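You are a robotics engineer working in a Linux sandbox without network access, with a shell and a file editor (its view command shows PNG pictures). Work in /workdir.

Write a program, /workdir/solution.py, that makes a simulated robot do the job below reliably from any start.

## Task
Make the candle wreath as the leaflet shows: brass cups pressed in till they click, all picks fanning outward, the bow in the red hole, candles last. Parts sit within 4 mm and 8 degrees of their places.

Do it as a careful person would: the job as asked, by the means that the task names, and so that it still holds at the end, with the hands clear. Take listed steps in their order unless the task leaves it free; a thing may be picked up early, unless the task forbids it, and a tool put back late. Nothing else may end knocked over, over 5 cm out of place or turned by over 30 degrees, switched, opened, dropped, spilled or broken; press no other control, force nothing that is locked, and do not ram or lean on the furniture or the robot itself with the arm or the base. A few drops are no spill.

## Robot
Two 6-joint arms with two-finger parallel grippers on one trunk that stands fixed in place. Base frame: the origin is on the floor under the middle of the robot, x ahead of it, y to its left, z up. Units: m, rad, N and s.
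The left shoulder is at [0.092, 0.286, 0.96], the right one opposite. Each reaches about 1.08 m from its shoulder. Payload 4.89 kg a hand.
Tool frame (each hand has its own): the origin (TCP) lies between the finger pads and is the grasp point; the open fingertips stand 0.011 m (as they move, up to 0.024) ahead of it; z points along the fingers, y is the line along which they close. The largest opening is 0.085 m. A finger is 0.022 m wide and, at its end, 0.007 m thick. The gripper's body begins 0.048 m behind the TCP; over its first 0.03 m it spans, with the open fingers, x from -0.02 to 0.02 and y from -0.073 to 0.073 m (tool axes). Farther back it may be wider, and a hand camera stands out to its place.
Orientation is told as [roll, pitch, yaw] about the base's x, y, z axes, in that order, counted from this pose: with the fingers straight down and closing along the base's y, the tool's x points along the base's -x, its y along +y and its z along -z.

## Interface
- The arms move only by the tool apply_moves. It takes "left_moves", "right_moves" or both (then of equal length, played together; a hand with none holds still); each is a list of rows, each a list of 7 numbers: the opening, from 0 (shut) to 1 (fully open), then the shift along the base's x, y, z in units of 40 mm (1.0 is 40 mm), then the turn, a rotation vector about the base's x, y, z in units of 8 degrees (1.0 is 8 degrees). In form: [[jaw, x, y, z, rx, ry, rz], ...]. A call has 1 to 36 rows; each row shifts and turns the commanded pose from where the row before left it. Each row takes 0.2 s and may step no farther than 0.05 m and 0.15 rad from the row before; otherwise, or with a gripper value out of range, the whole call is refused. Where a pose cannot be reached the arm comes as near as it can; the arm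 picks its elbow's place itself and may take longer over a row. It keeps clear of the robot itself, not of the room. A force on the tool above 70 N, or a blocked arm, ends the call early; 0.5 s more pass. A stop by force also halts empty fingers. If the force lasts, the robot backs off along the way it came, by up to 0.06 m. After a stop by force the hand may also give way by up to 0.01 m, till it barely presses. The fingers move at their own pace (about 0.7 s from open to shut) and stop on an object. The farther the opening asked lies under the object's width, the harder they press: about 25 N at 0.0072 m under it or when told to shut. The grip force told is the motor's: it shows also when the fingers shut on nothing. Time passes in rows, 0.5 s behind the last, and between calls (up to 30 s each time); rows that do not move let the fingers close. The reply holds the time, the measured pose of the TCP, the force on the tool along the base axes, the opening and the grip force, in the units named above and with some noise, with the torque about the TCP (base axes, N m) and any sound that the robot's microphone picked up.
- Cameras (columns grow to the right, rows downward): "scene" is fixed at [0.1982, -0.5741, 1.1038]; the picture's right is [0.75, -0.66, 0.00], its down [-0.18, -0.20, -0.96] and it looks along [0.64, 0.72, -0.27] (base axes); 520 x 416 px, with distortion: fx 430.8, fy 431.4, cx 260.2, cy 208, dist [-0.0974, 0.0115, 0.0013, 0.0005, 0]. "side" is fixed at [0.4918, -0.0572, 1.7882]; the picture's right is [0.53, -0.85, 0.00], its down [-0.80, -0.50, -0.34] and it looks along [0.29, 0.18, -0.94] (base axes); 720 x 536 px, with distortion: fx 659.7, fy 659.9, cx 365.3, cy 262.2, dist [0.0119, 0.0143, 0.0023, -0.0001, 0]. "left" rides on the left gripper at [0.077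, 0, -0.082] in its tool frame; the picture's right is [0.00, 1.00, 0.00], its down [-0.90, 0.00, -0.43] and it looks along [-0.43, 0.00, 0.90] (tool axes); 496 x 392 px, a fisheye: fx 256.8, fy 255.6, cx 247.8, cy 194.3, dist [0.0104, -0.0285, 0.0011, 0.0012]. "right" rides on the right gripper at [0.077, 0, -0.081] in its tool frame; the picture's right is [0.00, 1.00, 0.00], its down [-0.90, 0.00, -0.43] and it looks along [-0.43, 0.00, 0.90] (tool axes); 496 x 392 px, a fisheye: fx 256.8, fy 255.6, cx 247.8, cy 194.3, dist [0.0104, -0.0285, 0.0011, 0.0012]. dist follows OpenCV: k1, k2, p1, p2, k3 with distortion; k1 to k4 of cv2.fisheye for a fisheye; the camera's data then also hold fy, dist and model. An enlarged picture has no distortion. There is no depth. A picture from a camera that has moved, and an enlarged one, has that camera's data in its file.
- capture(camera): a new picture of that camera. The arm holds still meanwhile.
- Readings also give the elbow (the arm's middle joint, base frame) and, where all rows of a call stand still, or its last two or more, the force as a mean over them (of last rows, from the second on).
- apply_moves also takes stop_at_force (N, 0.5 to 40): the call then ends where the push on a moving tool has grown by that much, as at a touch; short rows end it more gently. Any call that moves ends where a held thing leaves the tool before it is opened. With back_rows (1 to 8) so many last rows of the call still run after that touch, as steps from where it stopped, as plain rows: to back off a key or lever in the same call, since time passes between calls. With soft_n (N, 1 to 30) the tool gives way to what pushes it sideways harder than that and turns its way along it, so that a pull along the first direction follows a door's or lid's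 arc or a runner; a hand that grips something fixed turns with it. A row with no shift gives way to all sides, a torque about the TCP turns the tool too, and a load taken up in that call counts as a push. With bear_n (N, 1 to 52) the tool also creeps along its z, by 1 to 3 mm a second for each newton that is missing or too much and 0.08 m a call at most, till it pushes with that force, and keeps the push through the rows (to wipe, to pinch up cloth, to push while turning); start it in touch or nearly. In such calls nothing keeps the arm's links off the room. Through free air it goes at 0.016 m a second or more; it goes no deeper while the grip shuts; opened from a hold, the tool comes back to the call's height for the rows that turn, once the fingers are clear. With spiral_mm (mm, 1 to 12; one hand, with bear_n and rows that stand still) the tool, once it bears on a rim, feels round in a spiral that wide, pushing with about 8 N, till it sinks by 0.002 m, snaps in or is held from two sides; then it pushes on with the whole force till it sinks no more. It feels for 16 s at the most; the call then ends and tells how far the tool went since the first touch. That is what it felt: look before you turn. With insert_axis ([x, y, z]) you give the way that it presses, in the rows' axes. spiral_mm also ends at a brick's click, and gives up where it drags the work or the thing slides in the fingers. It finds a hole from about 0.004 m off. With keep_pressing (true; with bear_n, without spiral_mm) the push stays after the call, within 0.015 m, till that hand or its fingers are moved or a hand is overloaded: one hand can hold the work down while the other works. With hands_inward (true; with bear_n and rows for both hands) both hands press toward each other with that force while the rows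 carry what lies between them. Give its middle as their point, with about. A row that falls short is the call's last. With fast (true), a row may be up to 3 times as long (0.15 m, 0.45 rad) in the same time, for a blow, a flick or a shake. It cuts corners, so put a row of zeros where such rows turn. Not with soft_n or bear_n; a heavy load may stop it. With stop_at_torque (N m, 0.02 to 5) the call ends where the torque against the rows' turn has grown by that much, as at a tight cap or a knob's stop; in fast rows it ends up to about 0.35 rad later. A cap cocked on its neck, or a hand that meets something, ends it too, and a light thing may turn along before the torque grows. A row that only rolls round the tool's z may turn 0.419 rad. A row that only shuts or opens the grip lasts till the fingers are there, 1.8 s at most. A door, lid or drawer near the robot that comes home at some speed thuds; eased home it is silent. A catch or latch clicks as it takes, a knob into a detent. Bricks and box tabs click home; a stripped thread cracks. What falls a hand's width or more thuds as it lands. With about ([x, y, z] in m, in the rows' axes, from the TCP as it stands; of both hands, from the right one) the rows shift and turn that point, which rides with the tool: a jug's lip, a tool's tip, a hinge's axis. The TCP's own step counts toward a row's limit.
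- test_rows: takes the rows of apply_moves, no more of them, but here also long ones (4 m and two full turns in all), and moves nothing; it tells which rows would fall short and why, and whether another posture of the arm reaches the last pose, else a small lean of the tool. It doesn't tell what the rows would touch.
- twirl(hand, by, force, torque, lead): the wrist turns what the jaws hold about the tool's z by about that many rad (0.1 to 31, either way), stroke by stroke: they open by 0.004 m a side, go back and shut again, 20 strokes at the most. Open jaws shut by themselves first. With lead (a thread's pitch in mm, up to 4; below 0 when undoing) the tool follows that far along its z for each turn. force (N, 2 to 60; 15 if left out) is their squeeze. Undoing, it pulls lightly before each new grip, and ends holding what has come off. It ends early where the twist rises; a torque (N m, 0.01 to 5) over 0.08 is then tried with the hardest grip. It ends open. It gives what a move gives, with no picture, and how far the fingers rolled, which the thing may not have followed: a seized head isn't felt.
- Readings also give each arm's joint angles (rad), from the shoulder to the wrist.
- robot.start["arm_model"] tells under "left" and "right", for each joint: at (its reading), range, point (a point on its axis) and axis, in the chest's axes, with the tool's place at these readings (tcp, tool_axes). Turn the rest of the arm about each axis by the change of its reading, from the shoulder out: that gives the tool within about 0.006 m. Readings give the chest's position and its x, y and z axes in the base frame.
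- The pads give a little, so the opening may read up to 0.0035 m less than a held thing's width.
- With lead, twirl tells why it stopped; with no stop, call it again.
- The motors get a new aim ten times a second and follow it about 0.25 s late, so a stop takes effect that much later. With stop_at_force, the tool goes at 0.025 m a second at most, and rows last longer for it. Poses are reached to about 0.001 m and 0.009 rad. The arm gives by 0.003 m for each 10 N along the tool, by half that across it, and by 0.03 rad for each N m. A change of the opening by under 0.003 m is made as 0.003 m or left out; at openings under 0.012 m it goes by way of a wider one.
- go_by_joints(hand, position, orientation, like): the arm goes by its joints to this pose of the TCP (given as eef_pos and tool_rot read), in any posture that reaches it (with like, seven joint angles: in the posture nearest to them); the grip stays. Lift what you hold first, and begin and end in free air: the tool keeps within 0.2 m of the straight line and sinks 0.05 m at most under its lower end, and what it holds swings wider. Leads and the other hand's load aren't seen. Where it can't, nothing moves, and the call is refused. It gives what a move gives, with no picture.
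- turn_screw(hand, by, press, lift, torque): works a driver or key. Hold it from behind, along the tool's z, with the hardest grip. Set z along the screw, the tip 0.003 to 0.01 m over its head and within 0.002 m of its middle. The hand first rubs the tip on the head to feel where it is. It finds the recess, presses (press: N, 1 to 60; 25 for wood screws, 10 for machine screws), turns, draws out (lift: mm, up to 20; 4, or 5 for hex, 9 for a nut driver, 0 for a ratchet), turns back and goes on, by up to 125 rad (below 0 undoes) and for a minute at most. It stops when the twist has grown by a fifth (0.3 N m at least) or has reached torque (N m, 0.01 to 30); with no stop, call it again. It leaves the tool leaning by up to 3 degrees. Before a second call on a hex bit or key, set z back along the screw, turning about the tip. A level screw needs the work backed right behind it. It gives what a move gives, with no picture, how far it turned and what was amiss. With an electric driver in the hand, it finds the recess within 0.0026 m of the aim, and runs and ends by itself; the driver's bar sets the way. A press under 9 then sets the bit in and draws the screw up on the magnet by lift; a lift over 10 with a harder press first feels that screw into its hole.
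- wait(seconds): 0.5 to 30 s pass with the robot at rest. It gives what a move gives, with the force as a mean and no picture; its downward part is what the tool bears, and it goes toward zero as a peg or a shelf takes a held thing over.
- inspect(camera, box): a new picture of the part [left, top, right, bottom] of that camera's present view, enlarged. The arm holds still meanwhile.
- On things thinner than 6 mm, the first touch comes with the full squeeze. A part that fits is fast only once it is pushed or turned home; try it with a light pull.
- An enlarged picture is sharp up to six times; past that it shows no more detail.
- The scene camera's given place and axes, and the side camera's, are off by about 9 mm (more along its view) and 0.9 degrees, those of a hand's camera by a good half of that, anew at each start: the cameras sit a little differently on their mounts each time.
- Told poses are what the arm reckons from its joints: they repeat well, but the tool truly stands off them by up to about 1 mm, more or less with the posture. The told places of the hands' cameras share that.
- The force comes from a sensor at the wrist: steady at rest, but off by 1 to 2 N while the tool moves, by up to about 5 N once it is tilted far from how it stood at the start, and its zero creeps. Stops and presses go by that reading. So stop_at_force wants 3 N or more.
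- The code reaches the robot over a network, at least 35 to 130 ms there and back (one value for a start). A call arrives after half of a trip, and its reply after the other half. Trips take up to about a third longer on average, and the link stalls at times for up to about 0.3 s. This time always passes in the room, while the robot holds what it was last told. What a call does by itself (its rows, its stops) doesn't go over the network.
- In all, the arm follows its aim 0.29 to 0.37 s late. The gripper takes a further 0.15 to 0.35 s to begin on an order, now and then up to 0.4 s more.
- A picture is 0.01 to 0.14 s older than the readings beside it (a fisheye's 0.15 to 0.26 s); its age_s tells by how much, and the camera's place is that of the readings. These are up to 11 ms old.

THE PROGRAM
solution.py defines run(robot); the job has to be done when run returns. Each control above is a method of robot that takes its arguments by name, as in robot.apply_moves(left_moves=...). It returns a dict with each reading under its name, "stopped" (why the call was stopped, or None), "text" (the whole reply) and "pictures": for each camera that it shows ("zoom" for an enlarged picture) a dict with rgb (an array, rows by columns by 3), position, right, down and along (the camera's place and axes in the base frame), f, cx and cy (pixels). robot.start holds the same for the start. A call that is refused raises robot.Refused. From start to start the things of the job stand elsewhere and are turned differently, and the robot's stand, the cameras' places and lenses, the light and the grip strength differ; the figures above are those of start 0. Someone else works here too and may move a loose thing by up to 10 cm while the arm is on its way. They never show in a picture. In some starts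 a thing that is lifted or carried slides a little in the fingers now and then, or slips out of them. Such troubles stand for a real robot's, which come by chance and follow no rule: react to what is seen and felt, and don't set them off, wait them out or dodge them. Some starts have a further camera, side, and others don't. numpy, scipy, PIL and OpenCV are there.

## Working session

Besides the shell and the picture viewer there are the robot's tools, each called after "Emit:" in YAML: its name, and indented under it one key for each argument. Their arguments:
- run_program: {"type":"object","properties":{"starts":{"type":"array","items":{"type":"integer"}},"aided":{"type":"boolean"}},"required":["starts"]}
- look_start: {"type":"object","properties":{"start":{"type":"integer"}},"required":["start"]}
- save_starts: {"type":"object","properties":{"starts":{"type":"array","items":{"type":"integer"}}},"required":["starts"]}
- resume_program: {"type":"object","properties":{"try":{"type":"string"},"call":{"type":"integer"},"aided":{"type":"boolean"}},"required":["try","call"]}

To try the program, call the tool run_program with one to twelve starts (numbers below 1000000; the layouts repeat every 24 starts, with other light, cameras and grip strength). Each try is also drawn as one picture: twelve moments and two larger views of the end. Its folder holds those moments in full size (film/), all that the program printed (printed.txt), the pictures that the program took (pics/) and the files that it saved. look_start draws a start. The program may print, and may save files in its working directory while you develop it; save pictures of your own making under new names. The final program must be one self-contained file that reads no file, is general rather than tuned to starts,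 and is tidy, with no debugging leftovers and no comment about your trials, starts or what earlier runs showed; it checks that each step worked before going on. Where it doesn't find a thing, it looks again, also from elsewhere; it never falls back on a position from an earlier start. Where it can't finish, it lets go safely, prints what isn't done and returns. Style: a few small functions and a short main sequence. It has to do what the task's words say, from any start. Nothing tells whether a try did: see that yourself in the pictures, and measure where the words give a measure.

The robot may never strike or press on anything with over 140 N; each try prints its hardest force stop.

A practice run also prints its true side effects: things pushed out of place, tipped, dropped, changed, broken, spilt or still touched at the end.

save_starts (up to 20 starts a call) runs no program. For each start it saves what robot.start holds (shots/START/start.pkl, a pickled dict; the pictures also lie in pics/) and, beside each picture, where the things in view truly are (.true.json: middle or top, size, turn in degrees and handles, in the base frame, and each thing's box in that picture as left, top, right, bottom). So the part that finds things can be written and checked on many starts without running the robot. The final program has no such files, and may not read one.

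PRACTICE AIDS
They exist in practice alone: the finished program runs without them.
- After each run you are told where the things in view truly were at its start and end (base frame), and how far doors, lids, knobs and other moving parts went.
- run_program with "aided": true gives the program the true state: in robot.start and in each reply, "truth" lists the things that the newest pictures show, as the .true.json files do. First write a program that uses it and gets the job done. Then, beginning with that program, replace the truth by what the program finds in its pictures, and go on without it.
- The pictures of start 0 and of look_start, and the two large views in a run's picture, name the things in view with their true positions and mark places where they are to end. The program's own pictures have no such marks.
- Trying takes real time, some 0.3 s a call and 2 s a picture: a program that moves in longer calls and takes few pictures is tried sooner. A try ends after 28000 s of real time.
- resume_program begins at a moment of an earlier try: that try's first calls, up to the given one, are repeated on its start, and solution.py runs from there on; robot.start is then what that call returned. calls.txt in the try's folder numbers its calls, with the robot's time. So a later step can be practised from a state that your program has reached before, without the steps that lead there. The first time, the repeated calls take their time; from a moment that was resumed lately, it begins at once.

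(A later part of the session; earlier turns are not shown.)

```bash
cd /workdir && sed -n 1,420p final.py
```

```text
"""Builds the candle wreath from what the two hand cameras see.

Lengths are in metres unless marked mm, angles in degrees. A part's place is the middle
of its foot, and its yaw is the way its spray (foliage or ribbon tails) points.
"""
import contextlib
import functools
import itertools
from collections import Counter
from dataclasses import dataclass, replace

import cv2
import numpy as np
from scipy.optimize import least_squares
from scipy.spatial.distance import cdist
from scipy.spatial.transform import Rotation

# The leaflet's steps and their holes, counted counter-clockwise from the red hole.
LEAFLET = [("cup", (8, 3, 13)), ("willow", (4, 9, 14)), ("bud", (5, 10, 15)),
           ("fern", (6, 11, 1)), ("berry", (7, 12, 2)), ("bow", (0,)), ("candle", (8, 3, 13))]
RING_RADIUS = 0.095
RING_HEIGHT = 0.024
RACK_TOP = -0.006           # heights from the ring's top
CUP_FLOOR = 0.005
LEAFLET_BEHIND = 0.18       # from the ring's middle to the leaflet's stand
TRAVEL = 0.12               # height over the ring at which the empty hand clears all parts
FULL_OPEN = 0.085
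UP = np.array([0.0, 0.0, 1.0])


class Trouble(Exception):
    """A step cannot be finished."""


# ---------------------------------------------------------------- geometry

def mm(values):
    return np.asarray(values, float) / 1000


def wrap(angle):
    return (angle + 180) % 360 - 180


def unit(v):
    return v / np.linalg.norm(v, axis=-1, keepdims=True)


@functools.lru_cache(maxsize=4096)
def turn(yaw, tilt=0.0, roll=0.0):
    """Rotation matrix; a positive tilt swings a downward pointer towards the yaw."""
    return Rotation.from_euler("ZYX", [yaw, -tilt, roll], degrees=True).as_matrix()


def angles_of(axes):
    """The yaw, tilt and roll of a rotation matrix."""
    return np.degrees([np.arctan2(axes[1, 0], axes[0, 0]), np.arcsin(axes[2, 0].clip(-1, 1)),
                       np.arctan2(axes[2, 1], axes[2, 2])])


def slant_of(axes):
    return np.degrees(np.arccos(axes[2, 2].clip(-1, 1)))


def tool_axes(*angles):
    return turn(*angles) * [-1, 1, -1]


def circle(count):
    angle = np.arange(count) * 2 * np.pi / count
    return np.stack([np.cos(angle), np.sin(angle), 0 * angle], axis=1)


def grid(*axes):
    return np.stack(np.meshgrid(*axes), axis=-1).reshape(-1, len(axes))


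def square(reach, count):
    return grid(*[np.linspace(-reach, reach, count)] * 2, [0])


def peak(places, scores):
    """The place of the best score, smoothed over its near equals, and that score."""
    weight = np.exp((scores - scores.max()) / 0.015)
    return weight @ places / weight.sum(), scores.max()


def holes(ring):
    """The 16 holes of a ring given as x, y, z of its top's middle and the red hole's bearing."""
    return ring[:3] + RING_RADIUS * circle(16) @ turn(ring[3]).T


# ---------------------------------------------------------------- the parts' shapes (mm)

# An outline's points are given across the view, away from the camera and up the part's axis.
ARC = np.linspace(0.25, np.pi - 0.25, 10)


def rim(radius, height):
    """The half of a rim that faces the camera; with a negative radius the other half."""
    return [[(radius * np.cos(angle), -radius * np.sin(angle), height) for angle in ARC]]


def dome(radius, height):
    """A half ball's edge as seen from above and from below."""
    return [[(radius * np.cos(angle), away * radius * np.sin(angle),
              height + 0.87 * radius * np.sin(angle)) for angle in ARC] for away in (0.5, -0.5)]


def sides(radius, low, high):
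    return [np.linspace((x, 0, low), (x, 0, high), len(ARC)) for x in (radius, -radius)]


def mirrored(*points):
    return [(x, side * y, *rest) for x, y, *rest in points for side in (1, -1)]


def discs(radius, *heights):
    return np.vstack([radius * circle(6) + height * UP for height in heights])


def beads(radius, *heights):
    return [(0, 0, height, radius) for height in heights]


@dataclass
class Shape:
    colour: str
    width: float            # between the fingers
    grips: tuple            # fingertips over the foot; all but the first for a fallen part only
    pivot: float            # height about which it can swing in the fingers
    bulk: list              # balls that enclose it: x, y, z, radius
    core: np.ndarray        # points of its colour round the axis
    outline: list           # edges round the axis
    ends: list              # edges that show in the hand, all with their colour on the same side
    end_colours: tuple
    peg: float = 14         # length under the foot
    socket: float = 0       # depth of the foot in its hole
    fallen: list = None     # its edges when out of its hole, if not the outline and the peg
    spray: list = None      # points of its colour off the axis
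    gaps: list = None       # points beside the spray
    leaves: tuple = None    # the spray's height, and the degrees its middle lies off the yaw

    def on_axis(self):
        return np.array(self.bulk)[:, 0] == 0


FOLIAGE = ("collar", "green", "teal")
PICK = Shape(
    "", width=14, grips=(18, 13, -5), pivot=31,
    bulk=beads(7.2, 3, 12, 21, 30) + beads(4, -10) + [(16, 0, 6, 7), (62, 0, 11, 10)]
    + mirrored((28, 3, 8, 10), (42, 8, 11, 10), (56, 13, 11, 10)),
    core=discs(4, 31),
    outline=rim(8.2, 0) + rim(6, 4.5) + sides(6.2, 5, 22) + rim(6, 27.3) + rim(5.8, 34)
    + rim(-6.2, 34.3),
    ends=rim(2.3, -12.8) + rim(8.2, 0.3) + [rim(6, 3)[0][::-1]], end_colours=FOLIAGE,
    spray=mirrored((22, 3, 6), (32, 8, 6), (42, 3, 6), (42, 10, 6), (52, 3, 6), (52, 14, 6),
                   (60, 3, 6)),
    gaps=mirrored((-14, 4, 31), (-9, 11, 31), (0, 14, 31), (18, 22, 6), (35, 27, 6), (55, 31, 6),
                  (82, 10, 6)))
SHAPES = {
    "willow": replace(PICK, colour="teal", leaves=(10.5, -1.4)),
    "bud": replace(PICK, colour="white", leaves=(7.5, 0.3)),
    "fern": replace(PICK, colour="green", leaves=(7.5, -0.5)),
    "berry": replace(PICK, colour="red", leaves=(11, 0.9)),
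    "bow": Shape(
        "red", width=17, grips=(19, -6, -15), pivot=33,
        bulk=beads(8.5, 7, 22, 36.5) + beads(4, -10) + [(16, 0, 34, 6)]
        + mirrored((22, 14, 42, 6), (32, 26, 46, 8), (24, 20, 32, 8), (28, 7, 16, 7),
                   (42, 12, 7, 8), (60, 20, 4, 8)),
        core=discs(4, 20, 40),
        outline=rim(8.3, 0) + sides(7, 5, 20) + sides(8.5, 29, 42) + rim(-7.8, 44.6),
        ends=rim(2.3, -12.8), end_colours=FOLIAGE,
        spray=mirrored((30, 8, 14), (42, 12, 9), (52, 15, 6), (60, 18, 4), (18, 14, 38)),
        gaps=mirrored((-18, 5, 38), (-16, 12, 20), (52, 1, 6), (62, 3, 4), (60, 31, 4),
                      (78, 20, 4)),
        leaves=(6, 1.5)),
    "cup": Shape(
        "brass", width=28, grips=(5, -2), pivot=14,
        bulk=beads(14, 8) + beads(4, -10), core=discs(10, 20),
        outline=rim(16.2, 2) + sides(14, 5, 20) + rim(-14, 21.5) + rim(-10.8, 20.6)
        + rim(12.2, 21.6),
        ends=rim(16.2, 2) + rim(-14, 21.5), end_colours=("brass",)),
    "candle": Shape(
        "white", width=21, grips=(50, 65, 35, 20, 5), pivot=62, peg=0, socket=17,
        bulk=beads(10.5, 10.5, 25, 40, 55, 70, 85), core=discs(6, 70, 85),
        outline=rim(13, 17) + sides(10.5, 22, 50) + sides(10.5, 52, 80) + rim(-8.6, 91.5),
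        ends=rim(10.5, 0), end_colours=("white", "wood"),
        fallen=rim(10.5, 0) + rim(-10.5, 0) + sides(10.5, 2, 40) + sides(10.5, 42, 80)
        + dome(10.5, 82) + sides(0.7, 94, 98)),
}


@dataclass(eq=False)
class Part:
    kind: str
    at: np.ndarray
    yaw: float = 0.0
    hole: int = None        # the ring's hole that it stands in
    lie: np.ndarray = None  # its axes, if it stands in neither a rack nor the ring
    score: float = 0.0

    @property
    def shape(self):
        return SHAPES[self.kind]

    @property
    def loose(self):
        return self.lie is not None

    @property
    def clicked(self):
        return self.kind == "cup" and self.hole is not None

    @property
    def axes(self):
        """The spray's weight tips a pick in its hole, and the ring's holes have more play."""
        lean = 0.0 if self.shape.spray is None else 2.5 if self.hole is None else 7.5
        return self.lie if self.loose else turn(self.yaw, -lean)

    def point(self, offsets):
        return self.at + mm(offsets) @ self.axes.T

    @property
    def balls(self):
        bulk = np.array(self.shape.bulk)
        return np.c_[self.point(bulk[:, :3]), mm(bulk[:, 3])]


def balls_of(parts):
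    return np.vstack([np.zeros((0, 4))] + [part.balls for part in parts])


# ---------------------------------------------------------------- pictures

# Colours as logarithms of red/green, blue/green and green, each taken against the board's wood.
SHADES = {
    "red": [(0.7, 0.18, -1.0), (1.0, 0.25, -1.4)],
    "teal": [(-0.52, 0.22, -0.3), (-0.8, 0.23, -0.2)],
    "green": [(-0.33, -0.22, -0.3), (-0.6, -0.48, -0.1)],
    "white": [(-0.15, 0.24, 0.1), (-0.07, 0.13, -0.2), (-0.2, 0.18, -0.4)],
    "brass": [(0.14, -0.55, 0.0), (0.17, -0.9, -0.5)],
    "collar": [(-0.32, -0.03, -1.2)],
    "wood": [(0.0, 0.0, 0.0), (0.07, -0.13, -0.4), (0.04, -0.08, -1.0)],
    "ring": [(0.13, 0.12, -0.8)],
    "table": [(-0.42, 0.55, -0.3), (-0.45, 0.6, -1.0)],
    "floor": [(0.5, -0.45, -0.8)],
    "hand": [(-0.12, 0.2, -1.5)],
}


def camera_axes(pic):
    return np.stack([pic["right"], pic["down"], pic["along"]], axis=1)


def remount(pic, error):
    """The picture with its camera shifted and turned by a mounting error."""
    axes = camera_axes(pic)
    right, down, along = (axes @ Rotation.from_rotvec(error[3:]).as_matrix()).T
    return dict(pic, position=pic["position"] + axes @ error[:3], right=right, down=down,
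                along=along)


def project(pic, points):
    local = (np.asarray(points) - pic["position"]) @ camera_axes(pic)
    scale = 1 / local[..., 2]
    if pic.get("model") == "fisheye":
        off_axis = np.hypot(local[..., 0], local[..., 1]) + 1e-12
        angle = np.arctan2(off_axis, local[..., 2])
        scale = angle * np.polyval([*pic["dist"][::-1], 1], angle ** 2) / off_axis
    focal = [pic["f"], pic.get("fy", pic["f"])]
    return local[..., :2] * scale[..., None] * focal + [pic["cx"], pic["cy"]]


def fisheye_rays(pic, pixels):
    flat = (pixels - [pic["cx"], pic["cy"]]) / [pic["f"], pic["fy"]]
    angle = bent = np.linalg.norm(flat, axis=1) + 1e-9
    for _ in range(8):
        angle = bent / np.polyval([*pic["dist"][::-1], 1], angle ** 2)
    return np.c_[flat * (np.sin(angle) / bent)[:, None], np.cos(angle)] @ camera_axes(pic).T


def sample(pic, layer, points):
    """A layer of the picture at rows of points in the room; zero outside the picture."""
    pixels = project(pic, points).astype(np.float32)
    rows = pixels.reshape(len(pixels), -1, 2)
    values = [cv2.remap(layer, rows[i:i + 30000], None, cv2.INTER_LINEAR)
              for i in range(0, len(rows), 30000)]
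    return np.concatenate(values).reshape(pixels.shape[:-1] + layer.shape[2:])


def colour_layers(rgb, wood):
    """For each shade, how likely each pixel is to have it."""
    log = np.log((cv2.GaussianBlur(rgb.astype(np.float32), (0, 0), 0.7) + 6) / (wood + 6))
    red, green, blue = log.astype(np.float32).transpose(2, 0, 1)
    off = np.array([np.min([(red - green - r) ** 2 + (blue - green - b) ** 2
                            + 0.04 * (green - g) ** 2 for r, b, g in shades], axis=0)
                    for shades in SHADES.values()])
    likely = np.exp((off.min(axis=0) - off) / 0.012)
    return dict(zip(SHADES, likely / likely.sum(axis=0)))


def edge_layer(rgb, blur):
    """Edge strength (0 to 1) and direction, with the angle doubled so that the sign drops out."""
    smooth = cv2.GaussianBlur(np.log(rgb.astype(np.float32) + 15), (0, 0), blur)
    down, across = np.gradient(smooth, axis=(0, 1))
    edge = ((across + 1j * down) ** 2).sum(axis=2)
    edge /= abs(edge) + (0.06 / blur) ** 2
    return np.dstack([edge.real, edge.imag]).astype(np.float32)


# ---------------------------------------------------------------- the ring

def dark_spots(pic):
    """Where the rays through small dark spots meet a level one metre under the camera."""
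    grey = np.log(pic["rgb"].max(axis=2).astype(np.float32) + 20)
    dip = np.max([cv2.GaussianBlur(grey, (0, 0), 1.8 * size) - cv2.GaussianBlur(grey, (0, 0), size)
                  for size in (1.2, 1.8, 2.7, 4)], axis=0)
    rows, columns = np.nonzero((dip == cv2.dilate(dip, np.ones((7, 7)))) & (dip > 0.12))
    rays = fisheye_rays(pic, np.c_[columns, rows][np.argsort(-dip[rows, columns])[:150]])
    rays = rays[rays[:, 2] < -0.3]
    return (rays[:, 0] + 1j * rays[:, 1]) / -rays[:, 2]


def spot_ring(pic):
    """A first guess at the ring from the best circle of 16 dark spots, or None."""
    spots, steps = dark_spots(pic), np.exp(2j * np.pi * np.arange(16) / 16)
    best, fit = 9, None
    for spot in spots:
        spokes = (spots - spot) / (steps[3] - 1)
        spokes = spokes[(abs(spokes) > RING_RADIUS / 0.7) & (abs(spokes) < RING_RADIUS / 0.12)]
        for spoke in spokes:
            misses = abs((spot + spoke * (steps - 1))[:, None] - spots) / abs(spoke)
            score = np.exp(-(misses.min(axis=1) / 0.08) ** 2).sum()
            if score > best:
                hit = misses.min(axis=1) < 0.1
                best, fit = score, np.polyfit(steps[hit], spots[misses.argmin(axis=1)[hit]], 1)
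    if fit is None:
        return None
    spoke, middle = fit
    middle = pic["position"] + RING_RADIUS / abs(spoke) * np.array([middle.real, middle.imag, -1])
    return np.r_[middle, np.degrees(np.angle(spoke))]


def red_hole(pics, ring):
    """The number of the red hole: the one that has the three yellow ones where the cups go."""
    marks = holes(ring)[:, None] + 0.0095 * circle(16)
    red, green, _ = sum(np.median(sample(pic, pic["rgb"], marks), axis=1) for pic in pics).T
    return np.argmax(red - 2 * green + sum(np.roll(green, -hole) for hole in LEAFLET[0][1]) / 3)


def hole_middle(pic, guess, reach):
    """The middle of a hole's round rim near the guess, or None."""
    grey = cv2.GaussianBlur(pic["rgb"].max(axis=2).astype(np.float32), (0, 0), 0.7)
    rim, radii = circle(32), np.arange(0.004, 0.007, 0.0001)
    places = (guess + square(reach, 41))[:, None]
    contrast = sample(pic, grey, places + 0.0067 * rim) - sample(pic, grey, places + 0.0043 * rim)
    middle = places[contrast.mean(axis=1).argmax(), 0]
    for _ in range(2):
        spokes = sample(pic, grey, middle + radii[:, None] * rim[:, None])
        rise = np.gradient(spokes, axis=1).clip(0) ** 4 + 1e-9
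        edge = rise @ radii / rise.sum(axis=1)
        fit = np.linalg.lstsq(rim + UP, edge, rcond=None)[0]
        middle = middle + fit * [1, 1, 0]
    is_round = np.std(edge - (rim + UP) @ fit) < 0.0003 and abs(fit[2] - 0.0055) < 0.0006
    return middle if is_round else None


def fit_ring(pics, ring):
    """The ring and the camera's mounting error that suit the holes in all pictures, or None."""
    def misfit(state, seen):
        offs = [project(remount(pic, state[4:]), holes(state)[numbers]) - pixels
                for pic, numbers, pixels in seen]
        return np.r_[np.concatenate(offs).ravel(), state[4:7] / 0.003, state[7:] / 0.008]

    state = np.r_[ring, np.zeros(6)]
    for reach in (0.017, 0.003):
        seen = []
        for pic in pics:
            view = remount(pic, state[4:])
            middles = [hole_middle(view, hole, reach) for hole in holes(state)]
            numbers = [i for i, middle in enumerate(middles) if middle is not None]
            if len(numbers) > 3:
                seen.append((pic, numbers, project(view, [middles[i] for i in numbers])))
        if len(seen) < 3:
            return None
        state = least_squares(misfit, state, args=(seen,), loss="soft_l1", f_scale=0.5,
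                              x_scale="jac").x
    return (state[:4], state[4:]) if np.median(abs(misfit(state, seen))) < 1 else None


# ---------------------------------------------------------------- the parts

def colour_share(pics, colour, points):
    """For each row of points, the share of those in sight that have the colour."""
    have = sum(sample(pic, pic[colour], points) for pic in pics).mean(axis=-1)
    in_sight = sum(sample(pic, pic["clear"], points) for pic in pics).mean(axis=-1)
    return have / (in_sight + 0.1 * len(pics) ** 0.5)


def trace(pic, outline, feet, axis):
    """An outline's points for each place of the foot, and its direction in the picture there."""
    axis = np.broadcast_to(axis, feet.shape)
    across = unit(np.cross(axis, feet + 0.02 * axis - pic["position"]))
    frames = np.stack([across, np.cross(across, axis), axis], axis=1)
    points = feet[:, None, None] + mm(outline) @ frames[:, None]
    along = np.gradient(project(pic, points) @ [1, 1j], axis=-1)
    return points, along / abs(along)


def outline_score(pic, outline, feet, axis):
    """How well the picture's edges run along an outline, for each place of the foot."""
    points, along = trace(pic, outline, feet, axis)
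    return -(sample(pic, pic["edges"], points) @ [1, 1j] / along ** 2).real.mean(axis=(1, 2))


def ends_score(pic, shape, feet, axes):
    """How well the part's colour stops at its ends, for each place of its foot and its axis."""
    layer = cv2.GaussianBlur(sum(pic[colour] for colour in shape.end_colours), (0, 0), 2.5)
```

```bash
cd /workdir && sed -n 420,830p final.py
```

```text
    layer = cv2.GaussianBlur(sum(pic[colour] for colour in shape.end_colours), (0, 0), 2.5)
    slope = 6 * np.dstack(np.gradient(layer))
    points, along = trace(pic, shape.ends, feet, axes)
    return -(sample(pic, slope, points) @ [1j, 1] / along).imag.mean(axis=(1, 2))


def candidates(pics, kind, feet):
    """The likeliest places for a kind of part, by its colour, its outline and its spray."""
    shape = SHAPES[kind]
    scores = colour_share(pics, shape.colour, feet[:, None] + mm(shape.core))
    feet, scores = feet[scores > 0.45], scores[scores > 0.45]
    if not len(feet):
        return []
    in_sight = [sample(pic, pic["clear"], feet[:, None] + mm(shape.core)).mean(axis=1)
                for pic in pics]
    scores = scores * sum(weight * outline_score(pic, shape.outline, feet, UP)
                          for pic, weight in zip(pics, in_sight)) / (sum(in_sight) + 0.3)
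    yaws = np.zeros(len(feet))
    if shape.spray:
        def share(points, yaw):
            return colour_share(pics, shape.colour, feet[:, None] + mm(points) @ turn(yaw).T)
        fans = np.array([share(shape.spray, yaw) - share(shape.gaps, yaw)
                         for yaw in range(0, 360, 5)])
        yaws, scores = 5.0 * fans.argmax(axis=0), scores * fans.max(axis=0).clip(0)
    return [Part(kind, feet[i], yaws[i], score=scores[i]) for i in np.flatnonzero(scores > 0.1)]


def find_parts(pics, ring, wanted):
    """The best matches outside the ring for the wanted kinds, no two of them in one place."""
    cells = grid(np.arange(-0.2, LEAFLET_BEHIND, 0.003), np.arange(-0.46, 0.46, 0.003), [0])
    cells = ring[:3] + cells[np.linalg.norm(cells, axis=1) > 0.14] @ turn(ring[3] + 180).T
    matches = [part for kind in set(wanted) for part
               in candidates(pics, kind, cells + UP * (RACK_TOP - mm(SHAPES[kind].socket)))]
    found = []
    for part in sorted(matches, key=lambda part: -part.score):
        if (sum(other.kind == part.kind for other in found) < wanted.count(part.kind)
                and all(np.linalg.norm((part.at - other.at)[:2]) > 0.04 for other in found)):
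            found.append(part)
    return found


def spray_yaw(pic, part):
    """The yaw that centres the part's spray, or None if no spray shows."""
    (height, skew), yaw = part.shape.leaves, part.yaw
    points = grid(np.linspace(30, 70, 20), np.linspace(-28, 28, 57), [height])
    for _ in range(4):
        places = replace(part, yaw=yaw).point(points)
        x, y, _ = points[sample(pic, pic[part.shape.colour], places[None])[0] > 0.5].T
        if len(x) < 0.15 * len(points):
            return None
        yaw += np.degrees(x @ y / (x @ x))
    return yaw - skew


def locate(pic, part):
    """The part with its foot where a close-up shows it, at the same height, or None."""
    at, axis = part.at, part.axes[:, 2]
    for reach in (0.01, 0.0012):
        feet = at + square(reach, 27)
        at, score = peak(feet, outline_score(pic, part.shape.outline, feet, axis))
    colour = sample(pic, pic[part.shape.colour], (at + mm(part.shape.core) @ part.axes.T)[None])
    return replace(part, at=at, score=score) if score > 0.5 and colour.mean() > 0.3 else None


def shift_in_hand(pic, shape, foot, axes, pad_axis):
    """The foot and axes of a held part, which may have sunk or, by its bead, swung in the pads."""
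    swings = [np.linspace(-12, 60, 73), range(-9, 10)] if shape.bulk is PICK.bulk else [[0], [0]]
    trials = grid(np.linspace(-20, 4, 25), *swings)

    def moved(trials):
        swing, roll = (Rotation.from_rotvec(angles[:, None] * axis, degrees=True) for angles, axis
                       in zip(trials.T[1:], (pad_axis, np.cross(pad_axis, axes[:, 2]))))
        swung = (swing * roll).as_matrix() @ axes
        return foot + mm((axes - swung)[..., 2] * shape.pivot + trials[:, :1] * UP), swung

    feet, swung = moved(trials)
    scores = ends_score(pic, shape, feet, swung[..., 2])
    best, score = peak(trials, scores - 0.01 * abs(trials / [2, 8, 3]).sum(axis=1))
    (new_foot,), (new_axes,) = moved(best[None])
    tip_shift = np.linalg.norm(new_foot - foot - mm(shape.peg) * (new_axes - axes)[:, 2])
    return (new_foot, new_axes) if score > 0.25 and tip_shift > 0.003 else (foot, axes)


# ---------------------------------------------------------------- a fallen part

def colour_hulls(pics, colour, cells, ring, others):
    """For each cell, how far all views agree that it has the colour, and that or the foliage's.
    Views that have other parts in line with it, or the room behind it, do not count."""
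    total, balls = 0, balls_of(others)
    for pic in pics:
        free = pic["clear"].copy()
        sizes = pic["f"] * (balls[:, 3] + 0.003) / cdist(balls[:, :3], [pic["position"]])[:, 0]
        for pixel, size in zip(project(pic, balls[:, :3]).clip(-999, 9999), sizes):
            cv2.circle(free, [int(value) for value in pixel], int(size), 0.0, -1)
        shares = np.dstack([pic[colour], sum(pic[shade] for shade in {colour, *FOLIAGE})])
        layers = np.dstack([np.log(shares / 0.15 + 1), np.ones_like(free)]) * free[..., None]
        rays = cells - pic["position"]
        behind = cells[..., 0] + rays[..., 0] / rays[..., 2] * (ring[2] - cells[..., 2])
        total += sample(pic, layers, cells) * (abs(behind - ring[0]) < 0.21)[..., None]
    return 0.15 * np.expm1(total[..., :2] / (total[..., 2:] + 0.5))


def climb(score, places, turns, rng):
    """The best pose that many starting poses lead to by ever smaller random steps."""
    for spread in np.geomspace(1, 0.05, 22):
        steps = spread * rng.normal(size=(20 * len(places), 6))
        steps[::20] = 0
        steps[1::10] = rng.uniform(-15, 15, (len(steps) // 10, 1)) * np.eye(6)[5]
        places = places.repeat(20, axis=0) + 0.003 * steps[:, :3]
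        turns = turns.repeat(20, axis=0) @ Rotation.from_rotvec(0.2 * steps[:, 3:]).as_matrix()
        scores = score(places, turns).reshape(-1, 20)
        best = 20 * np.arange(len(scores)) + scores.argmax(axis=1)
        best = best[np.argsort(-scores.max(axis=1))[:int(0.8 * len(best)) + 1]]
        places, turns = places[best], turns[best]
    return places[0], turns[0], scores.max()


def find_loose(pics, kind, around, reach, ring, others):
    """The best match for a part that may lie in any way near a point, or None."""
    shape, rng = SHAPES[kind], np.random.default_rng(0)
    corner = np.r_[around[:2] - reach, ring[2] - 0.036]
    size = (np.array([2 * reach, 2 * reach, 0.15]) / 0.002).astype(int)
    cells = corner + 0.002 * np.moveaxis(np.indices(size), 0, -1)
    hulls = colour_hulls(pics, shape.colour, cells, ring, others)
    middle, balls = mm(shape.core.mean(axis=0)), np.array(shape.bulk)
    shell = (balls[:, None, :3] + (balls[:, None, 3:] + 9) * [*np.eye(3), *-np.eye(3)])
    shell = shell[(cdist(shell.reshape(-1, 3), balls[:, :3]) - balls[:, 3] > 8.5)
                  .all(axis=1).reshape(-1, 6)]
    body = [*shape.spray, (0, 0, -10), (0, 0, -4), (0, 0, 1)] if shape.spray else balls[:, :3]
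    outline = shape.fallen or shape.outline + sides(3.5, -11, -3)

    def colours(places, turns):
        def share(points, hull):
            points = places[:, None] + (mm(points) - middle) @ turns.transpose(0, 2, 1)
            index = ((points - corner) / 0.002 + 0.5).astype(int).clip(0, size - 1)
            return hulls[(*index.T, hull)].mean(axis=0)
        return (np.sqrt(share(shape.core, 0) * share(body, 1))
                * (1 - 1.5 * share(shell, 0)).clip(0) * (1 + 0.1 * turns[:, 2, 2]))

    def colours_and_edges(places, turns):
        sight = [sample(pic, pic["clear"], places[None])[0] for pic in pics]
        edges = sum(weight * outline_score(pic, outline, places - turns @ middle, turns[..., 2])
                    for pic, weight in zip(pics, sight))
        return np.sqrt(colours(places, turns)) * (edges / (sum(sight) + 0.5)).clip(0)

    cells = cells[hulls[..., 0] > 0.4]
    if not len(cells):
        return None
    places, turns = rng.choice(cells, 200000), Rotation.random(200000, rng).as_matrix()
    places[::2] += turns[::2] @ (middle - mm(body).mean(axis=0))
    for score, count in ((colours, 6000), (colours_and_edges, 400)):
        best = np.argsort(-score(places, turns))[:count]
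        places, turns = places[best], turns[best]
    place, axes, score = climb(colours_and_edges, places, turns, rng)
    if not shape.spray:
        axes = turn(np.degrees(np.arctan2(axes[1, 2], axes[0, 2])), -slant_of(axes))
    return Part(kind, place - axes @ middle, angles_of(axes)[0], lie=axes, score=score)


# ---------------------------------------------------------------- an arm and its camera

class Arm:
    """Poses are x, y, z of the TCP and the yaw, tilt and roll of the tool."""

    def __init__(self, robot, name):
        self.robot, self.name, self.side = robot, name, 1 if name == "left" else -1
        self.shoulder = np.add(robot.start["arm_model"][name]["point"][0],
                               robot.start["chest position"])
        self.clicks = 0
        self.read(robot.start)
        self.aim, self.goal = self.pose.copy(), self.pose.copy()
        self.start_place, self.start_axes = self.place, self.axes
        self.opening, self.parked = FULL_OPEN, False
        self.ring, self.wood, self.mount = None, None, np.zeros(6)

    def read(self, reply):
        roll, pitch, yaw = np.degrees(reply[self.name + "_tool_rot"])
        self.place = np.array(reply[self.name + "_eef_pos"])
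        self.axes = tool_axes(yaw, -pitch, roll)
        self.pose = self.pose_of(self.place, self.axes)
        self.width = reply[self.name + "_gripper_width"]
        self.clicks += "snap" in reply["text"]

    def bearing(self, place, axes=tool_axes(0)):
        """The way the arm points to reach a pose."""
        x, y, _ = place - 0.242 * axes[:, 2] - self.shoulder
        return np.degrees(np.arctan2(y, x) + self.side * np.arcsin(min(1, 0.134 / np.hypot(x, y))))

    def forearm_end(self, place, axes):
        """Where the forearm ends at a pose, the axis of the joint there, and the arm's stretch."""
        ahead, left, _ = turn(round(self.bearing(place, axes))).T
        end = place - 0.242 * axes[:, 2] - 0.1 * unit(np.cross(axes[:, 2], left))
        return end, self.side * left, np.hypot(*np.array([ahead, UP]) @ (end - self.shoulder))

    def pose_of(self, place, axes):
        yaw, tilt, roll = angles_of(axes * [-1, 1, -1])
        bearing = self.bearing(place, axes)
        return np.r_[place, bearing + wrap(yaw - bearing), tilt, roll]

    def rows_to(self, pose, step):
        change = pose - self.aim
        count = int(max(np.linalg.norm(change[:3]) / step, np.linalg.norm(change[3:]) / 7)) + 1
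        turns = [turn(*angles[3:]) for angles in np.linspace(self.aim, pose, count + 1)]
        self.aim = pose.copy()
        return [[*(change[:3] / count / 0.04),
                 *Rotation.from_matrix(new @ old.T).as_rotvec(degrees=True) / 8]
                for old, new in zip(turns, turns[1:])]

    def go(self, *poses, opening=None, step=0.04, rest=1, **options):
        """Moves through poses, or places with the tool turned as it is; returns the last reply."""
        self.opening = self.opening if opening is None else opening
        self.parked, rows = False, []
        for pose in poses:
            self.goal = np.r_[pose, self.goal[len(pose):]]
            rows += self.rows_to(self.goal, step)
        rows = [[self.opening / FULL_OPEN, *map(float, row)] for row in rows + [[0] * 6] * rest]
        for first in range(0, len(rows), 36):
            options[self.name + "_moves"] = rows[first:first + 36]
            reply = self.robot.apply_moves(**options)
            self.read(reply)
            if reply["stopped"] or "out of reach" in reply["text"] or "bear_n" in options:
                self.aim, self.goal = self.pose.copy(), self.pose.copy()
                return reply
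        if poses and rest:
            lag = self.pose - self.aim
            self.aim += lag if np.linalg.norm(lag[:3]) > 0.002 else lag / 2
        return reply

    def travel(self, *poses, **options):
        """A move through free air. If the way is out of reach, the hand turns nearer the trunk."""
        reply = self.go(*poses, **options)
        if "out of reach" in reply["text"] and not reply["stopped"]:
            near = [0.6, self.place[1], max(self.place[2], poses[-1][2])]
            reply = self.go(near, [*near, *poses[-1][3:]], poses[-1])
        if reply["stopped"]:
            raise Trouble(f"the {self.name} arm was stopped: {reply['stopped']}")

    def park(self):
        if not self.parked:
            self.travel([0.5, 0.48 * self.side, 1.03, 0, 0, 0])
        self.parked = True

    def face(self, point, yaw, tilt, distance):
        """Points the camera at a point, tilting more if that is needed to reach; True if done."""
        for tilt in range(tilt, 45, 4):
            axes = tool_axes(yaw, tilt)
            place = point - axes @ (distance * np.array([-0.33, 0, 0.94]) + [0.077, 0, -0.082])
            if self.ring is not None:
                place[2] = max(place[2], self.ring[2] + TRAVEL + 0.02)
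            if self.forearm_end(place, axes)[2] < 0.8:
                self.travel([*place, yaw, tilt, 0])
                return True
        return False

    def picture(self, point=None, half=85):
        """The camera's whole view, or so many pixels round a point enlarged."""
        if point is None:
            pic = self.robot.capture(camera=self.name)["pictures"][self.name]
        else:
            as_at_start = self.start_place + self.start_axes @ self.axes.T @ (point - self.place)
            whole = self.robot.start["pictures"][self.name]
            size = np.array(whole["rgb"].shape[1::-1]) - 1
            middle = project(whole, as_at_start).clip(0, size)
            box = np.r_[(middle - half).clip(0), (middle + half).clip(0, size)]
            pic = self.robot.inspect(camera=self.name, box=[int(edge) for edge in box])
            pic = pic["pictures"]["zoom"]
        pic = remount(pic, self.mount)
        if self.wood is not None:
            pic.update(colour_layers(pic["rgb"], self.wood))
            pic["clear"] = 1 - pic["hand"]
            pic["edges"] = edge_layer(pic["rgb"], 0.9 if point is None else 1.3)
        return pic


# ---------------------------------------------------------------- choosing a grip

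@dataclass
class Bench:
    arms: list
    parts: list = ()
    racks: list = ()        # balls

    @property
    def ring(self):
        return self.arms[0].ring

    def others(self, part):
        return [other for other in self.parts if other is not part]

    def obstacles(self, part):
        """Balls for all that the hand has to keep off while it handles the part."""
        ring = np.c_[self.ring[:3] + RING_RADIUS * circle(32) - 0.02 * UP, np.full(32, 0.02)]
        return np.vstack([ring, *self.racks, balls_of(self.others(part))])

    def clear_for(self, arm):
        self.arms[arm is self.arms[0]].park()


def rack_balls(parts, level):
    """Balls along the racks, which join the parts that stand close together."""
    return [(*place, level + RACK_TOP - 0.012, 0.012)
            for one, other in itertools.combinations_with_replacement(parts, 2)
            if np.linalg.norm((one.at - other.at)[:2]) < 0.086
            for place in np.linspace(one.at[:2], other.at[:2], 1 if one is other else 6)]


def opening_for(part):
    return (part.shape.width + 13) / 1000


@functools.cache
def hand_balls(opening):
    """Balls for the fingers, the gripper's body, the camera and the wrist, in the tool's frame."""
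    finger = [(7, 24), (13, 15), (14, 6), (15, -3), (17, -13), (31, -25), (36, -36)]
    points = mirrored(*[(x, 500 * opening + y, z) for back, z in finger for x in (-11, 0, 11)
                        for y in np.linspace(0, back, 2 + back // 12) if x or y in (0, back)])
    points += [(x, y, z) for x in (-20, 20) for y in range(-66, 67, 12) for z in (-48, -64)]
    points += [(77 + 0.9 * a + 0.43 * back, y, -82 + 0.43 * a - 0.9 * back)
               for a in (-24, 0, 24) for y in (-24, 0, 24) for back in (-3, 28)]
    return mm([(*point, 0) for point in points] + beads(40, -115, -160, -205) + beads(55, -250))


def clearance(places, radii, obstacles):
    """The least gap between balls that come down from above and the obstacles."""
    above = (places[:, 2] - radii)[:, None] - obstacles[:, 2] - obstacles[:, 3]
    ball, other = np.nonzero(above < 0.01)
    beside = np.hypot(*(places[ball, :2] - obstacles[other, :2]).T) - obstacles[other, 3]
    above = above[ball, other] + radii[ball]
    gaps = np.hypot(beside.clip(0), above.clip(0)) + np.maximum(beside, above).clip(max=0)
    return (gaps - radii[ball]).min(initial=np.inf)


def pose_cost(arm, pose, part, obstacles):
    """Grows as a pose at a part nears the arm's limits or obstacles; over 100 if it meets them."""
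    place, (yaw, tilt, roll) = pose[:3], pose[3:]
    if abs(tilt) > 61 or abs(roll) > 16:
        return np.inf
    axes, hand = tool_axes(yaw, tilt, roll), hand_balls(opening_for(part))
    twist, stretch = yaw - arm.bearing(place, axes), arm.forearm_end(place + 0.08 * UP, axes)[2]
    end, joint, _ = arm.forearm_end(place, axes)
    places = np.vstack([place + hand[:, :3] @ axes.T, end + np.outer([0, 0.06, 0.12], joint)])
    radii, balls, on_axis = np.r_[hand[:, 3], [0.055] * 3], part.balls, part.shape.on_axis
    floor = min(arm.ring[2] - RING_HEIGHT, (balls[:, 2] - balls[:, 3])[on_axis].min() + 0.003)
    if stretch > 0.805 or abs(twist) > 160 or (places[:, 2] - radii).min() < floor + 0.001:
        return np.inf
    gap = min(clearance(places, radii, obstacles),
              arm.ring[0] + LEAFLET_BEHIND + 0.02 - (places[:, 0] + radii / 2).max())
    own_gaps = cdist(places, balls[:, :3]) - balls[:, 3] - radii[:, None]
    least = own_gaps[:, ~on_axis].min(initial=gap)
    return (60 * max(0, stretch - 0.76) + (max(0, 0.008 - least) / 0.004) ** 2 + 100 * (gap < 0)
            + (twist / 160) ** 2 + 12 * max(0, -arm.side * place[1]) + ((tilt - 10) / 30) ** 2)


def grips(part, into_ring):
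    """The tool's place and axes for each way to grip the part, with a cost for odd ones.
    On its way into the ring a pick's peg has to be in sight and the bow's knot square."""
    shape, tilts = part.shape, (0, 10, 15, 20, 25, 30, 35)
    pads_level = round(np.degrees(np.arctan2(part.axes[2, 1], part.axes[2, 0])))
    yaws = range(pads_level, pads_level + 360, 15)
    if part.loose:
        tilts = range(0, 56, 5) if into_ring and shape.spray else range(-170, 171, 10)
    if into_ring and shape.spray:
        yaws = [180] if part.kind == "bow" else range(-60, 61, 10)
    heights, lifts = (shape.grips, (0, 3, 6, 9)) if part.loose else (shape.grips[:1], [0])
    for yaw, tilt, height, lift in itertools.product(yaws, tilts, heights, lifts):
        tool = tool_axes(yaw, tilt)
        pads = [-5 if part.kind == "bow" else 0, 0, height + abs(tool[2]) @ [11, 0, 12]]
        odd = np.sin(np.radians(yaw)) ** 2 * bool(shape.spray) + lift / 3
        yield part.point(pads - 12 * tool[:, 2]) + mm(lift) * UP, part.axes @ tool, odd


def grasp_of(part, place, axes):
    """The part's foot and axes in the frame of a tool whose pads have squared it."""
    axis = unit(part.axes[:, 2] @ axes * [1, 0, 1])
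    across = unit(np.cross(axis, part.axes[:, 0] @ axes))
    return (part.at - place) @ axes * [1, 0, 1], np.c_[np.cross(across, axis), across, axis]


def put_pose(arm, grasp, goal):
    """The tool's pose that has the held part at its goal."""
    axes = goal.axes @ grasp[1].T
    return arm.pose_of(goal.at - axes @ grasp[0], axes)


def best_put(arm, grasp, goals, obstacles, yaw, limit=np.inf):
    """The goal that suits a grasp best, coming from a yaw of the tool, and its cost."""
    best = None
    for goal in goals:
        cost = 20 + slant_of(goal.axes) / 4 if goal.hole is None else 0
        if cost < limit:
            pose = put_pose(arm, grasp, goal)
            cost += pose_cost(arm, pose, goal, obstacles) + ((pose[3] - yaw) / 120) ** 2
            best, limit = (goal, cost) if cost < limit else (best, limit)
    return best, limit


def seat_of(ring, kind, hole):
    return holes(ring)[hole] + UP * (CUP_FLOOR if kind == "candle" else 0)


def goals_in(ring, kind, hole):
    """Where a part belongs. In the flat-sided holes a pick creeps away from the diagonals, so
    those next to a diagonal start turned a little towards it."""
    outward = ring[3] + 22.5 * hole + (0, 2.5, 0, -2.5)[hole % 4]
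    return [Part(kind, seat_of(ring, kind, hole), yaw, hole, turn(yaw))
            for yaw in ([outward] if SHAPES[kind].spray else range(0, 360, 20))]


def resting_places(ring, kind, grasp):
    """Ways to set a held part down on the board inside the ring."""
    for yaw, tilt in itertools.product(range(0, 360, 40), range(-60, 61, 12)):
```

```bash
cd /workdir && sed -n 830,1215p final.py
```

```text
    for yaw, tilt in itertools.product(range(0, 360, 40), range(-60, 61, 12)):
        part = Part(kind, np.zeros(3), lie=tool_axes(yaw, tilt) @ grasp[1])
        x, y, z, radius = part.balls.T
        at = ring[:3] - [x.mean(), y.mean(), RING_HEIGHT + (z - radius).min()]
        yield from (replace(part, at=at + shift) for shift in (0, *(0.025 * circle(4))))


@dataclass
class Plan:
    cost: float
    arm: Arm
    pose: np.ndarray = None
    goal: Part = None


def plan_move(bench, arms, part, hole, attempt=0):
    """The arm and the grip that bring a part to its hole, or else to a resting place from which
    it can be gripped better. Each later attempt favours another way of coming at the part."""
    obstacles, shunned = bench.obstacles(part), Rotation.random(None, attempt).as_matrix()
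    best = Plan(np.inf, min(arms, key=lambda arm: -arm.side * part.at[1]))
    for into_ring, arm in itertools.product((True, False), arms):
        if not into_ring and best.cost < 20:
            break
        takes = []
        for place, axes, odd in grips(part, into_ring):
            if axes[2, 2] < -0.5 and abs(axes[2, 1]) < 0.28:
                pose = arm.pose_of(place, axes)
                cost = odd + 2 * (attempt // 2) * (1 + np.sum(axes * shunned))
                takes.append((cost + pose_cost(arm, pose, part, obstacles), pose,
                              grasp_of(part, place, axes)))
        for cost, pose, grasp in sorted(takes, key=lambda take: take[0])[:150]:
            if cost + (0 if into_ring else 20) < best.cost:
                goals = (goals_in(arm.ring, part.kind, hole) if into_ring
                         else resting_places(arm.ring, part.kind, grasp))
                goal, rest = best_put(arm, grasp, goals, obstacles, pose[3], best.cost - cost)
                best = Plan(cost + rest, arm, pose, goal) if goal else best
    return best


def choose(bench, kind, free_holes):
    """The part for the first hole that leaves good grips for the other holes too."""
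    spare = [part for part in bench.parts if part.kind == kind and part.hole is None]
    costs = {(part, hole): min(plan_move(bench, bench.arms, part, hole).cost, 1000)
             for part in spare for hole in free_holes}
    return min(itertools.permutations(spare),
               key=lambda order: sum(costs[pair] for pair in zip(order, free_holes)))[0]


# ---------------------------------------------------------------- looking round

def sight_ring(arm, hover):
    """The ring and the camera's mounting error as seen from round the ring, and the pictures."""
    arm.travel([*hover, 0, 0, 0], opening=FULL_OPEN)
    ring = spot_ring(arm.picture())
    ring = arm.ring if ring is None else ring
    if ring is None:
        return None, []
    pics = [arm.picture(ring[:3], 33 / distance) for yaw, tilt, distance
            in ((0, 32, 0.25), (-70, 12, 0.27), (0, 0, 0.27), (70, 12, 0.27))
            if arm.face(ring[:3], arm.bearing(ring[:3]) + yaw * arm.side, tilt, distance)]
    return fit_ring(pics, ring), pics


def calibrate(arm):
    """Finds the ring, and by it the camera's mounting and the colour of the board's wood."""
    for x, y, z in ((0.66, 0.05, 1.08), (0.6, 0.15, 1.15), (0.68, -0.05, 1.02), (0.55, 0, 1.05)):
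        fit, pics = sight_ring(arm, [x, y * arm.side, z])
        if fit:
            arm.ring, arm.mount = fit
            pics = [remount(pic, arm.mount) for pic in pics]
            arm.ring[3] += 22.5 * red_hole(pics, arm.ring)
            board = arm.ring[:3] - RING_HEIGHT * UP + square(0.028, 15)
            arm.wood = np.median([sample(pic, pic["rgb"], board[None]) for pic in pics], (0, 1, 2))
            return
    raise Trouble("the ring is not in sight")


def follow_ring(bench):
    """Tells whether the ring has been pushed, and if so takes over its new place."""
    bench.clear_for(bench.arms[0])
    found, _ = sight_ring(bench.arms[0], bench.ring[:3] + [-0.14, 0, 0.31])
    x, y, _, bearing = found[0] - bench.ring if found else np.zeros(4)
    bearing = wrap(16 * bearing) / 16
    if np.hypot(x, y) + RING_RADIUS * np.radians(abs(bearing)) < 0.003:
        return False
    for arm in bench.arms:
        arm.ring += [x, y, 0, bearing]
    for part in bench.parts:
        if part.hole is not None:
            part.at = seat_of(bench.ring, part.kind, part.hole)
    return True


def rack_views(arm, yaw):
    """Pictures of the racks on this arm's side of the ring."""
    pics = [arm.picture() for x, y, tilt in ((0, 0.2, 0), (0, 0.34, 0), (0.1, 0.3, 10),
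                                             (-0.06, 0.27, -15))
            if arm.face(arm.ring[:3] + [x, y * arm.side, 0], yaw * arm.side, tilt, 0.3)]
    arm.park()
    return pics


def survey(bench, wanted):
    """Finds the wanted parts in their racks, and searches the board for any that are not there."""
    for yaw in (0, 35):
        for arm in bench.arms:
            arm.park()
        pics = [pic for arm in bench.arms for pic in rack_views(arm, yaw)]
        bench.parts = find_parts(pics, bench.ring, wanted)
        if len(bench.parts) == len(wanted):
            break
    bench.racks = rack_balls(bench.parts, bench.ring[2])
    for kind in (Counter(wanted) - Counter(part.kind for part in bench.parts)).elements():
        bench.parts.append(search(bench, Part(kind, bench.ring[:3])))


def look_round(bench, arm, part, point, close):
    """The best match for a loose part in views from all sides of a point, or None."""
    bench.clear_for(arm)
    point = np.r_[point[:2], arm.ring[2] - 0.01]
    arm.opening = FULL_OPEN
    pics = [arm.picture(point if close else None) for yaw, tilt
            in ((-130, 5), (-65, 15), (0, -10), (0, 25), (65, 15), (130, 5))
            if arm.face(point, arm.bearing(point) + yaw, tilt, 0.25)]
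    found = len(pics) > 2 and find_loose(pics, part.kind, point, 0.07 if close else 0.16,
                                         arm.ring, bench.others(part))
    return found if found and found.score > (0.2 if close else 0.12) else None


def search(bench, part):
    """Finds a part that is not where it was: first near that place, then all over the board."""
    best = None
    for point in (part.at, *(bench.ring[:3] + [0, y, 0] for y in (0, 0.27, -0.27))):
        found = look_round(bench, bench.arms[int(point[1] < 0)], part, point, close=False)
        if found and (best is None or found.score > best.score):
            best = found
        if best and best.score > 0.24:
            break
    if best is None:
        raise Trouble(f"the {part.kind} is nowhere in sight")
    return best


def close_up(arm, part):
    return arm.picture(part.point([15 if part.shape.spray else 0, 0, part.shape.grips[0]]))


def measure(arm, part):
    """A part in a hole as it truly stands, seen from the hand's place or other sides; or None."""
    part = replace(part, at=np.r_[part.at[:2], arm.ring[2] + RACK_TOP - mm(part.shape.socket)]
                   if part.hole is None else seat_of(arm.ring, part.kind, part.hole))
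    pic, bearing = close_up(arm, part), arm.bearing(part.at)
    seen = None if part.kind == "bow" else locate(pic, part)
    beside = sorted(wrap(part.yaw + np.array([90, -90, 0, 45, -45]) - bearing), key=abs)
    for yaw in [yaw for yaw in beside if abs(yaw) < 120][:3]:
        if seen is None and arm.face(part.at + 0.02 * UP, bearing + yaw, 15, 0.25):
            seen = locate(close_up(arm, part), part)
    if seen is None or part.hole is not None and np.linalg.norm(seen.at - part.at) > 0.0045:
        return None
    if part.shape.spray:
        foot = seen.at if part.hole is None else (seen.at + 2 * part.at) / 3
        seen.yaw = spray_yaw(pic, replace(part, at=foot))
    return None if seen.yaw is None else seen


def look_at(bench, plan, part):
    """The part as the plan's arm sees it from close by, or None."""
    if part.loose or plan.pose is None:
        return look_round(bench, plan.arm, part, part.balls[:, :3].mean(axis=0), close=True)
    bench.clear_for(plan.arm)
    plan.arm.travel(over(plan.arm, drawn_back(plan.pose)), opening=opening_for(part))
    return measure(plan.arm, part)


def update(part, seen):
    """Takes over what a look showed; False if it showed nothing."""
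    if seen:
        vars(part).update(vars(seen))
    return bool(seen)


# ---------------------------------------------------------------- moving a part

def raised(pose, height):
    return np.r_[pose[:3] + height * UP, pose[3:]]


def drawn_back(pose):
    return np.r_[pose[:3] - 0.04 * tool_axes(*pose[3:])[:, 2], pose[3:]]


def over(arm, pose):
    """The pose at the height at which the empty hand travels."""
    lowest = (hand_balls(FULL_OPEN)[:, :3] @ tool_axes(*pose[3:])[2]).min()
    return raised(pose, arm.ring[2] + TRAVEL - lowest - pose[2])


def lower(arm, distance, force=7):
    """Goes down until the push has grown by the force."""
    arm.go(arm.aim[:3] - distance * UP, step=0.004, rest=0, stop_at_force=force)


def holds(arm, part):
    return abs(arm.width - mm(part.shape.width)) < 0.0045


def let_go(arm, part):
    arm.go(opening=opening_for(part))
    arm.travel(drawn_back(arm.goal), over(arm, drawn_back(arm.goal)), step=0.02)


def take(arm, part, pose):
    """Grips the part; returns its foot and its axes in the tool's frame, or None."""
    arm.travel(over(arm, drawn_back(pose)), opening=opening_for(part))
    if arm.go(drawn_back(pose), pose, step=0.01, stop_at_force=8)["stopped"]:
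        if np.linalg.norm(arm.place - pose[:3]) > 0.006:
            return None
        arm.go(raised(arm.place, 0.001))
    arm.go(opening=0)
    return grasp_of(part, arm.place, arm.axes) if holds(arm, part) else None


def carry(arm, part, pose, obstacles):
    """Lifts the part over all that is on its way and brings it over a pose; True if still held."""
    start, way = arm.goal, np.linspace(arm.place[:2], pose[:2], 20)
    near = obstacles[cdist(obstacles[:, :2], way).min(axis=1) < 0.075]
    top = max((near[:, 2] + near[:, 3]).max(initial=0), arm.ring[2] + 0.03)
    height = top + mm(part.shape.pivot + 45)
    legs = [([raised(start, 0.02), raised(start, max(0.02, height - start[2]))], 0.02),
            ([raised(pose, height - pose[2]), raised(pose, mm(part.shape.peg + 30))], 0.04)]
    for poses, step in legs:
        stopped = arm.go(*poses, step=step)["stopped"]
        if not holds(arm, part):
            return False
        if stopped:
            raise Trouble(f"the {part.kind} caught on something: {stopped}")
    return True


def look_in_hand(arm, part, grasp):
    """The grasp as it is now."""
    pic = arm.picture(arm.place + 0.05 * arm.axes[:, 2] + 0.02 * arm.axes[:, 0], 120)
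    foot, axes = shift_in_hand(pic, part.shape, arm.place + arm.axes @ grasp[0],
                               arm.axes @ grasp[1], arm.axes[:, 1])
    return (foot - arm.place) @ arm.axes, arm.axes.T @ axes


def seat(arm, part, level):
    """With the part lowered onto its hole, tells whether it is home, at this level of the TCP.
    A cup or a candle is felt in if need be, and a cup pressed until it clicks."""
    clicks = arm.clicks
    if not part.shape.spray and arm.place[2] > level + (0.008 if part.kind == "cup" else 0.004):
        arm.go(rest=2, bear_n=12, spiral_mm=4, insert_axis=[0, 0, -1])
    if part.kind != "cup":
        return arm.place[2] < level + 0.005
    for force in (22, 35):
        if arm.clicks == clicks and arm.place[2] < level + 0.009:
            lower(arm, 0.02, force)
    return arm.clicks > clicks


def insert(arm, part, grasp, goal, obstacles):
    """Lowers the held part into its hole, trying round it if it misses; True once it is home."""
    depth = mm(part.shape.peg + part.shape.socket)
    for nudge in ((0, 0), (3, 0), (-3, 0), (0, 3), (0, -3), (6, 0), (-6, 0)):
        home = put_pose(arm, look_in_hand(arm, part, grasp), goal)
        if pose_cost(arm, home, goal, obstacles) > 110:
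            break
        home[:3] += turn(home[3]) @ mm([*nudge, 0])
        arm.go(raised(home, depth + 0.025), raised(home, depth + 0.008), step=0.02)
        if holds(arm, part):
            lower(arm, depth + 0.014)
        if holds(arm, part) and seat(arm, part, home[2]):
            return True
        if not holds(arm, part):
            break
        arm.go(raised(arm.place, 0.015), step=0.01)
    return False


def set_down(arm, part, grasp, obstacles):
    """Brings the held part inside the ring and lowers it onto the board."""
    goals = resting_places(arm.ring, part.kind, grasp)
    goal, _ = best_put(arm, grasp, goals, obstacles, arm.pose[3])
    if goal is None:
        raise Trouble(f"there is no room to set the {part.kind} down")
    if carry(arm, part, put_pose(arm, grasp, goal), obstacles):
        lower(arm, 0.08, force=6)


def transfer(bench, plan, part):
    """Carries the plan out and lets go. A part that did not reach its hole is noted as loose
    where the hand left it, unless that was at its old place."""
    arm, goal, obstacles = plan.arm, plan.goal, bench.obstacles(part)
    grasp, home = take(arm, part, plan.pose), False
    if grasp and goal.hole is not None:
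        if part.hole == goal.hole:
            home = not arm.go(put_pose(arm, grasp, goal), step=0.002, stop_at_force=8)["stopped"]
        elif carry(arm, part, put_pose(arm, grasp, goal), obstacles):
            home = insert(arm, part, grasp, goal, obstacles)
        if not home and holds(arm, part):
            grasp = look_in_hand(arm, part, grasp)
    if grasp and not home and holds(arm, part):
        set_down(arm, part, grasp, obstacles)
    if home:
        update(part, replace(goal, lie=None))
    elif np.linalg.norm((arm.place - plan.pose[:3])[:2]) > 0.01:
        update(part, Part(part.kind, arm.place, lie=np.eye(3)))
    let_go(arm, part)
    return home


def sits_right(part, ring, hole, slack):
    off_yaw = abs(wrap(part.yaw - ring[3] - 22.5 * hole)) if part.shape.spray else 0
    return part.hole == hole and off_yaw < slack


def fit(bench, part, hole, slack):
    """Works on a part until it is seen to sit right in its hole; True if it went astray."""
    astray = False
    for attempt in range(10):
        plan = plan_move(bench, bench.arms, part, hole, attempt)
        arm, seen = plan.arm, update(part, look_at(bench, plan, part))
        if seen and not sits_right(part, arm.ring, hole, slack):
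            plan = plan_move(bench, [arm], part, hole, attempt)
            if plan.cost > 170:
                continue
            seen = (update(part, measure(arm, part)) if transfer(bench, plan, part)
                    else not part.loose)
        if not seen:
            astray = True
            if not follow_ring(bench) and not part.clicked:
                update(part, search(bench, part))
        if part.clicked or seen and sits_right(part, arm.ring, hole, slack):
            return astray
    raise Trouble(f"the {part.kind} cannot be fitted")


def look_over(bench):
    """Checks the parts in the ring from above and attends to any that seems knocked."""
    arm = bench.arms[0]
    placed = [part for part in bench.parts if part.hole is not None and not part.clicked]
    for part in sorted(placed, key=lambda part: part.hole):
        bench.clear_for(arm)
        seen = arm.face(part.at, arm.bearing(part.at), 0, 0.25) and measure(arm, part)
        if not (seen and sits_right(seen, arm.ring, part.hole, slack=7)):
            fit(bench, part, part.hole, slack=7)


def do_step(bench, kind, free_holes):
    astray = fit(bench, choose(bench, kind, free_holes), free_holes[0], slack=4)
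    if astray:
        look_over(bench)


def withdraw(arm):
    """Sets down what the hand still holds and moves the hand out of the way."""
    if arm.opening == 0:
        if arm.width > 0.005:
            lower(arm, 0.13, force=5)
        arm.go(opening=min(FULL_OPEN, arm.width + 0.015))
    if arm.ring is not None and arm.place[2] < over(arm, arm.pose)[2]:
        arm.go(over(arm, arm.pose), step=0.02)
    arm.park()


def run(robot):
    bench = Bench([Arm(robot, "left"), Arm(robot, "right")])
    steps = [(kind, numbers[i:]) for kind, numbers in LEAFLET for i in range(len(numbers))]
    try:
        for arm in bench.arms:
            bench.clear_for(arm)
            calibrate(arm)
        survey(bench, [kind for kind, _ in steps])
        while steps:
            do_step(bench, *steps[0])
            steps.pop(0)
        look_over(bench)
        print("The wreath is finished.")
    except (Trouble, robot.Refused) as trouble:
        left = ", ".join(f"{kind} in hole {numbers[0]}" for kind, numbers in steps)
        print(f"Stopped: {trouble}. Not done: {left or 'the last look-over'}.")
    finally:
        for arm in bench.arms:
            with contextlib.suppress(Trouble, robot.Refused):
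                withdraw(arm)
```

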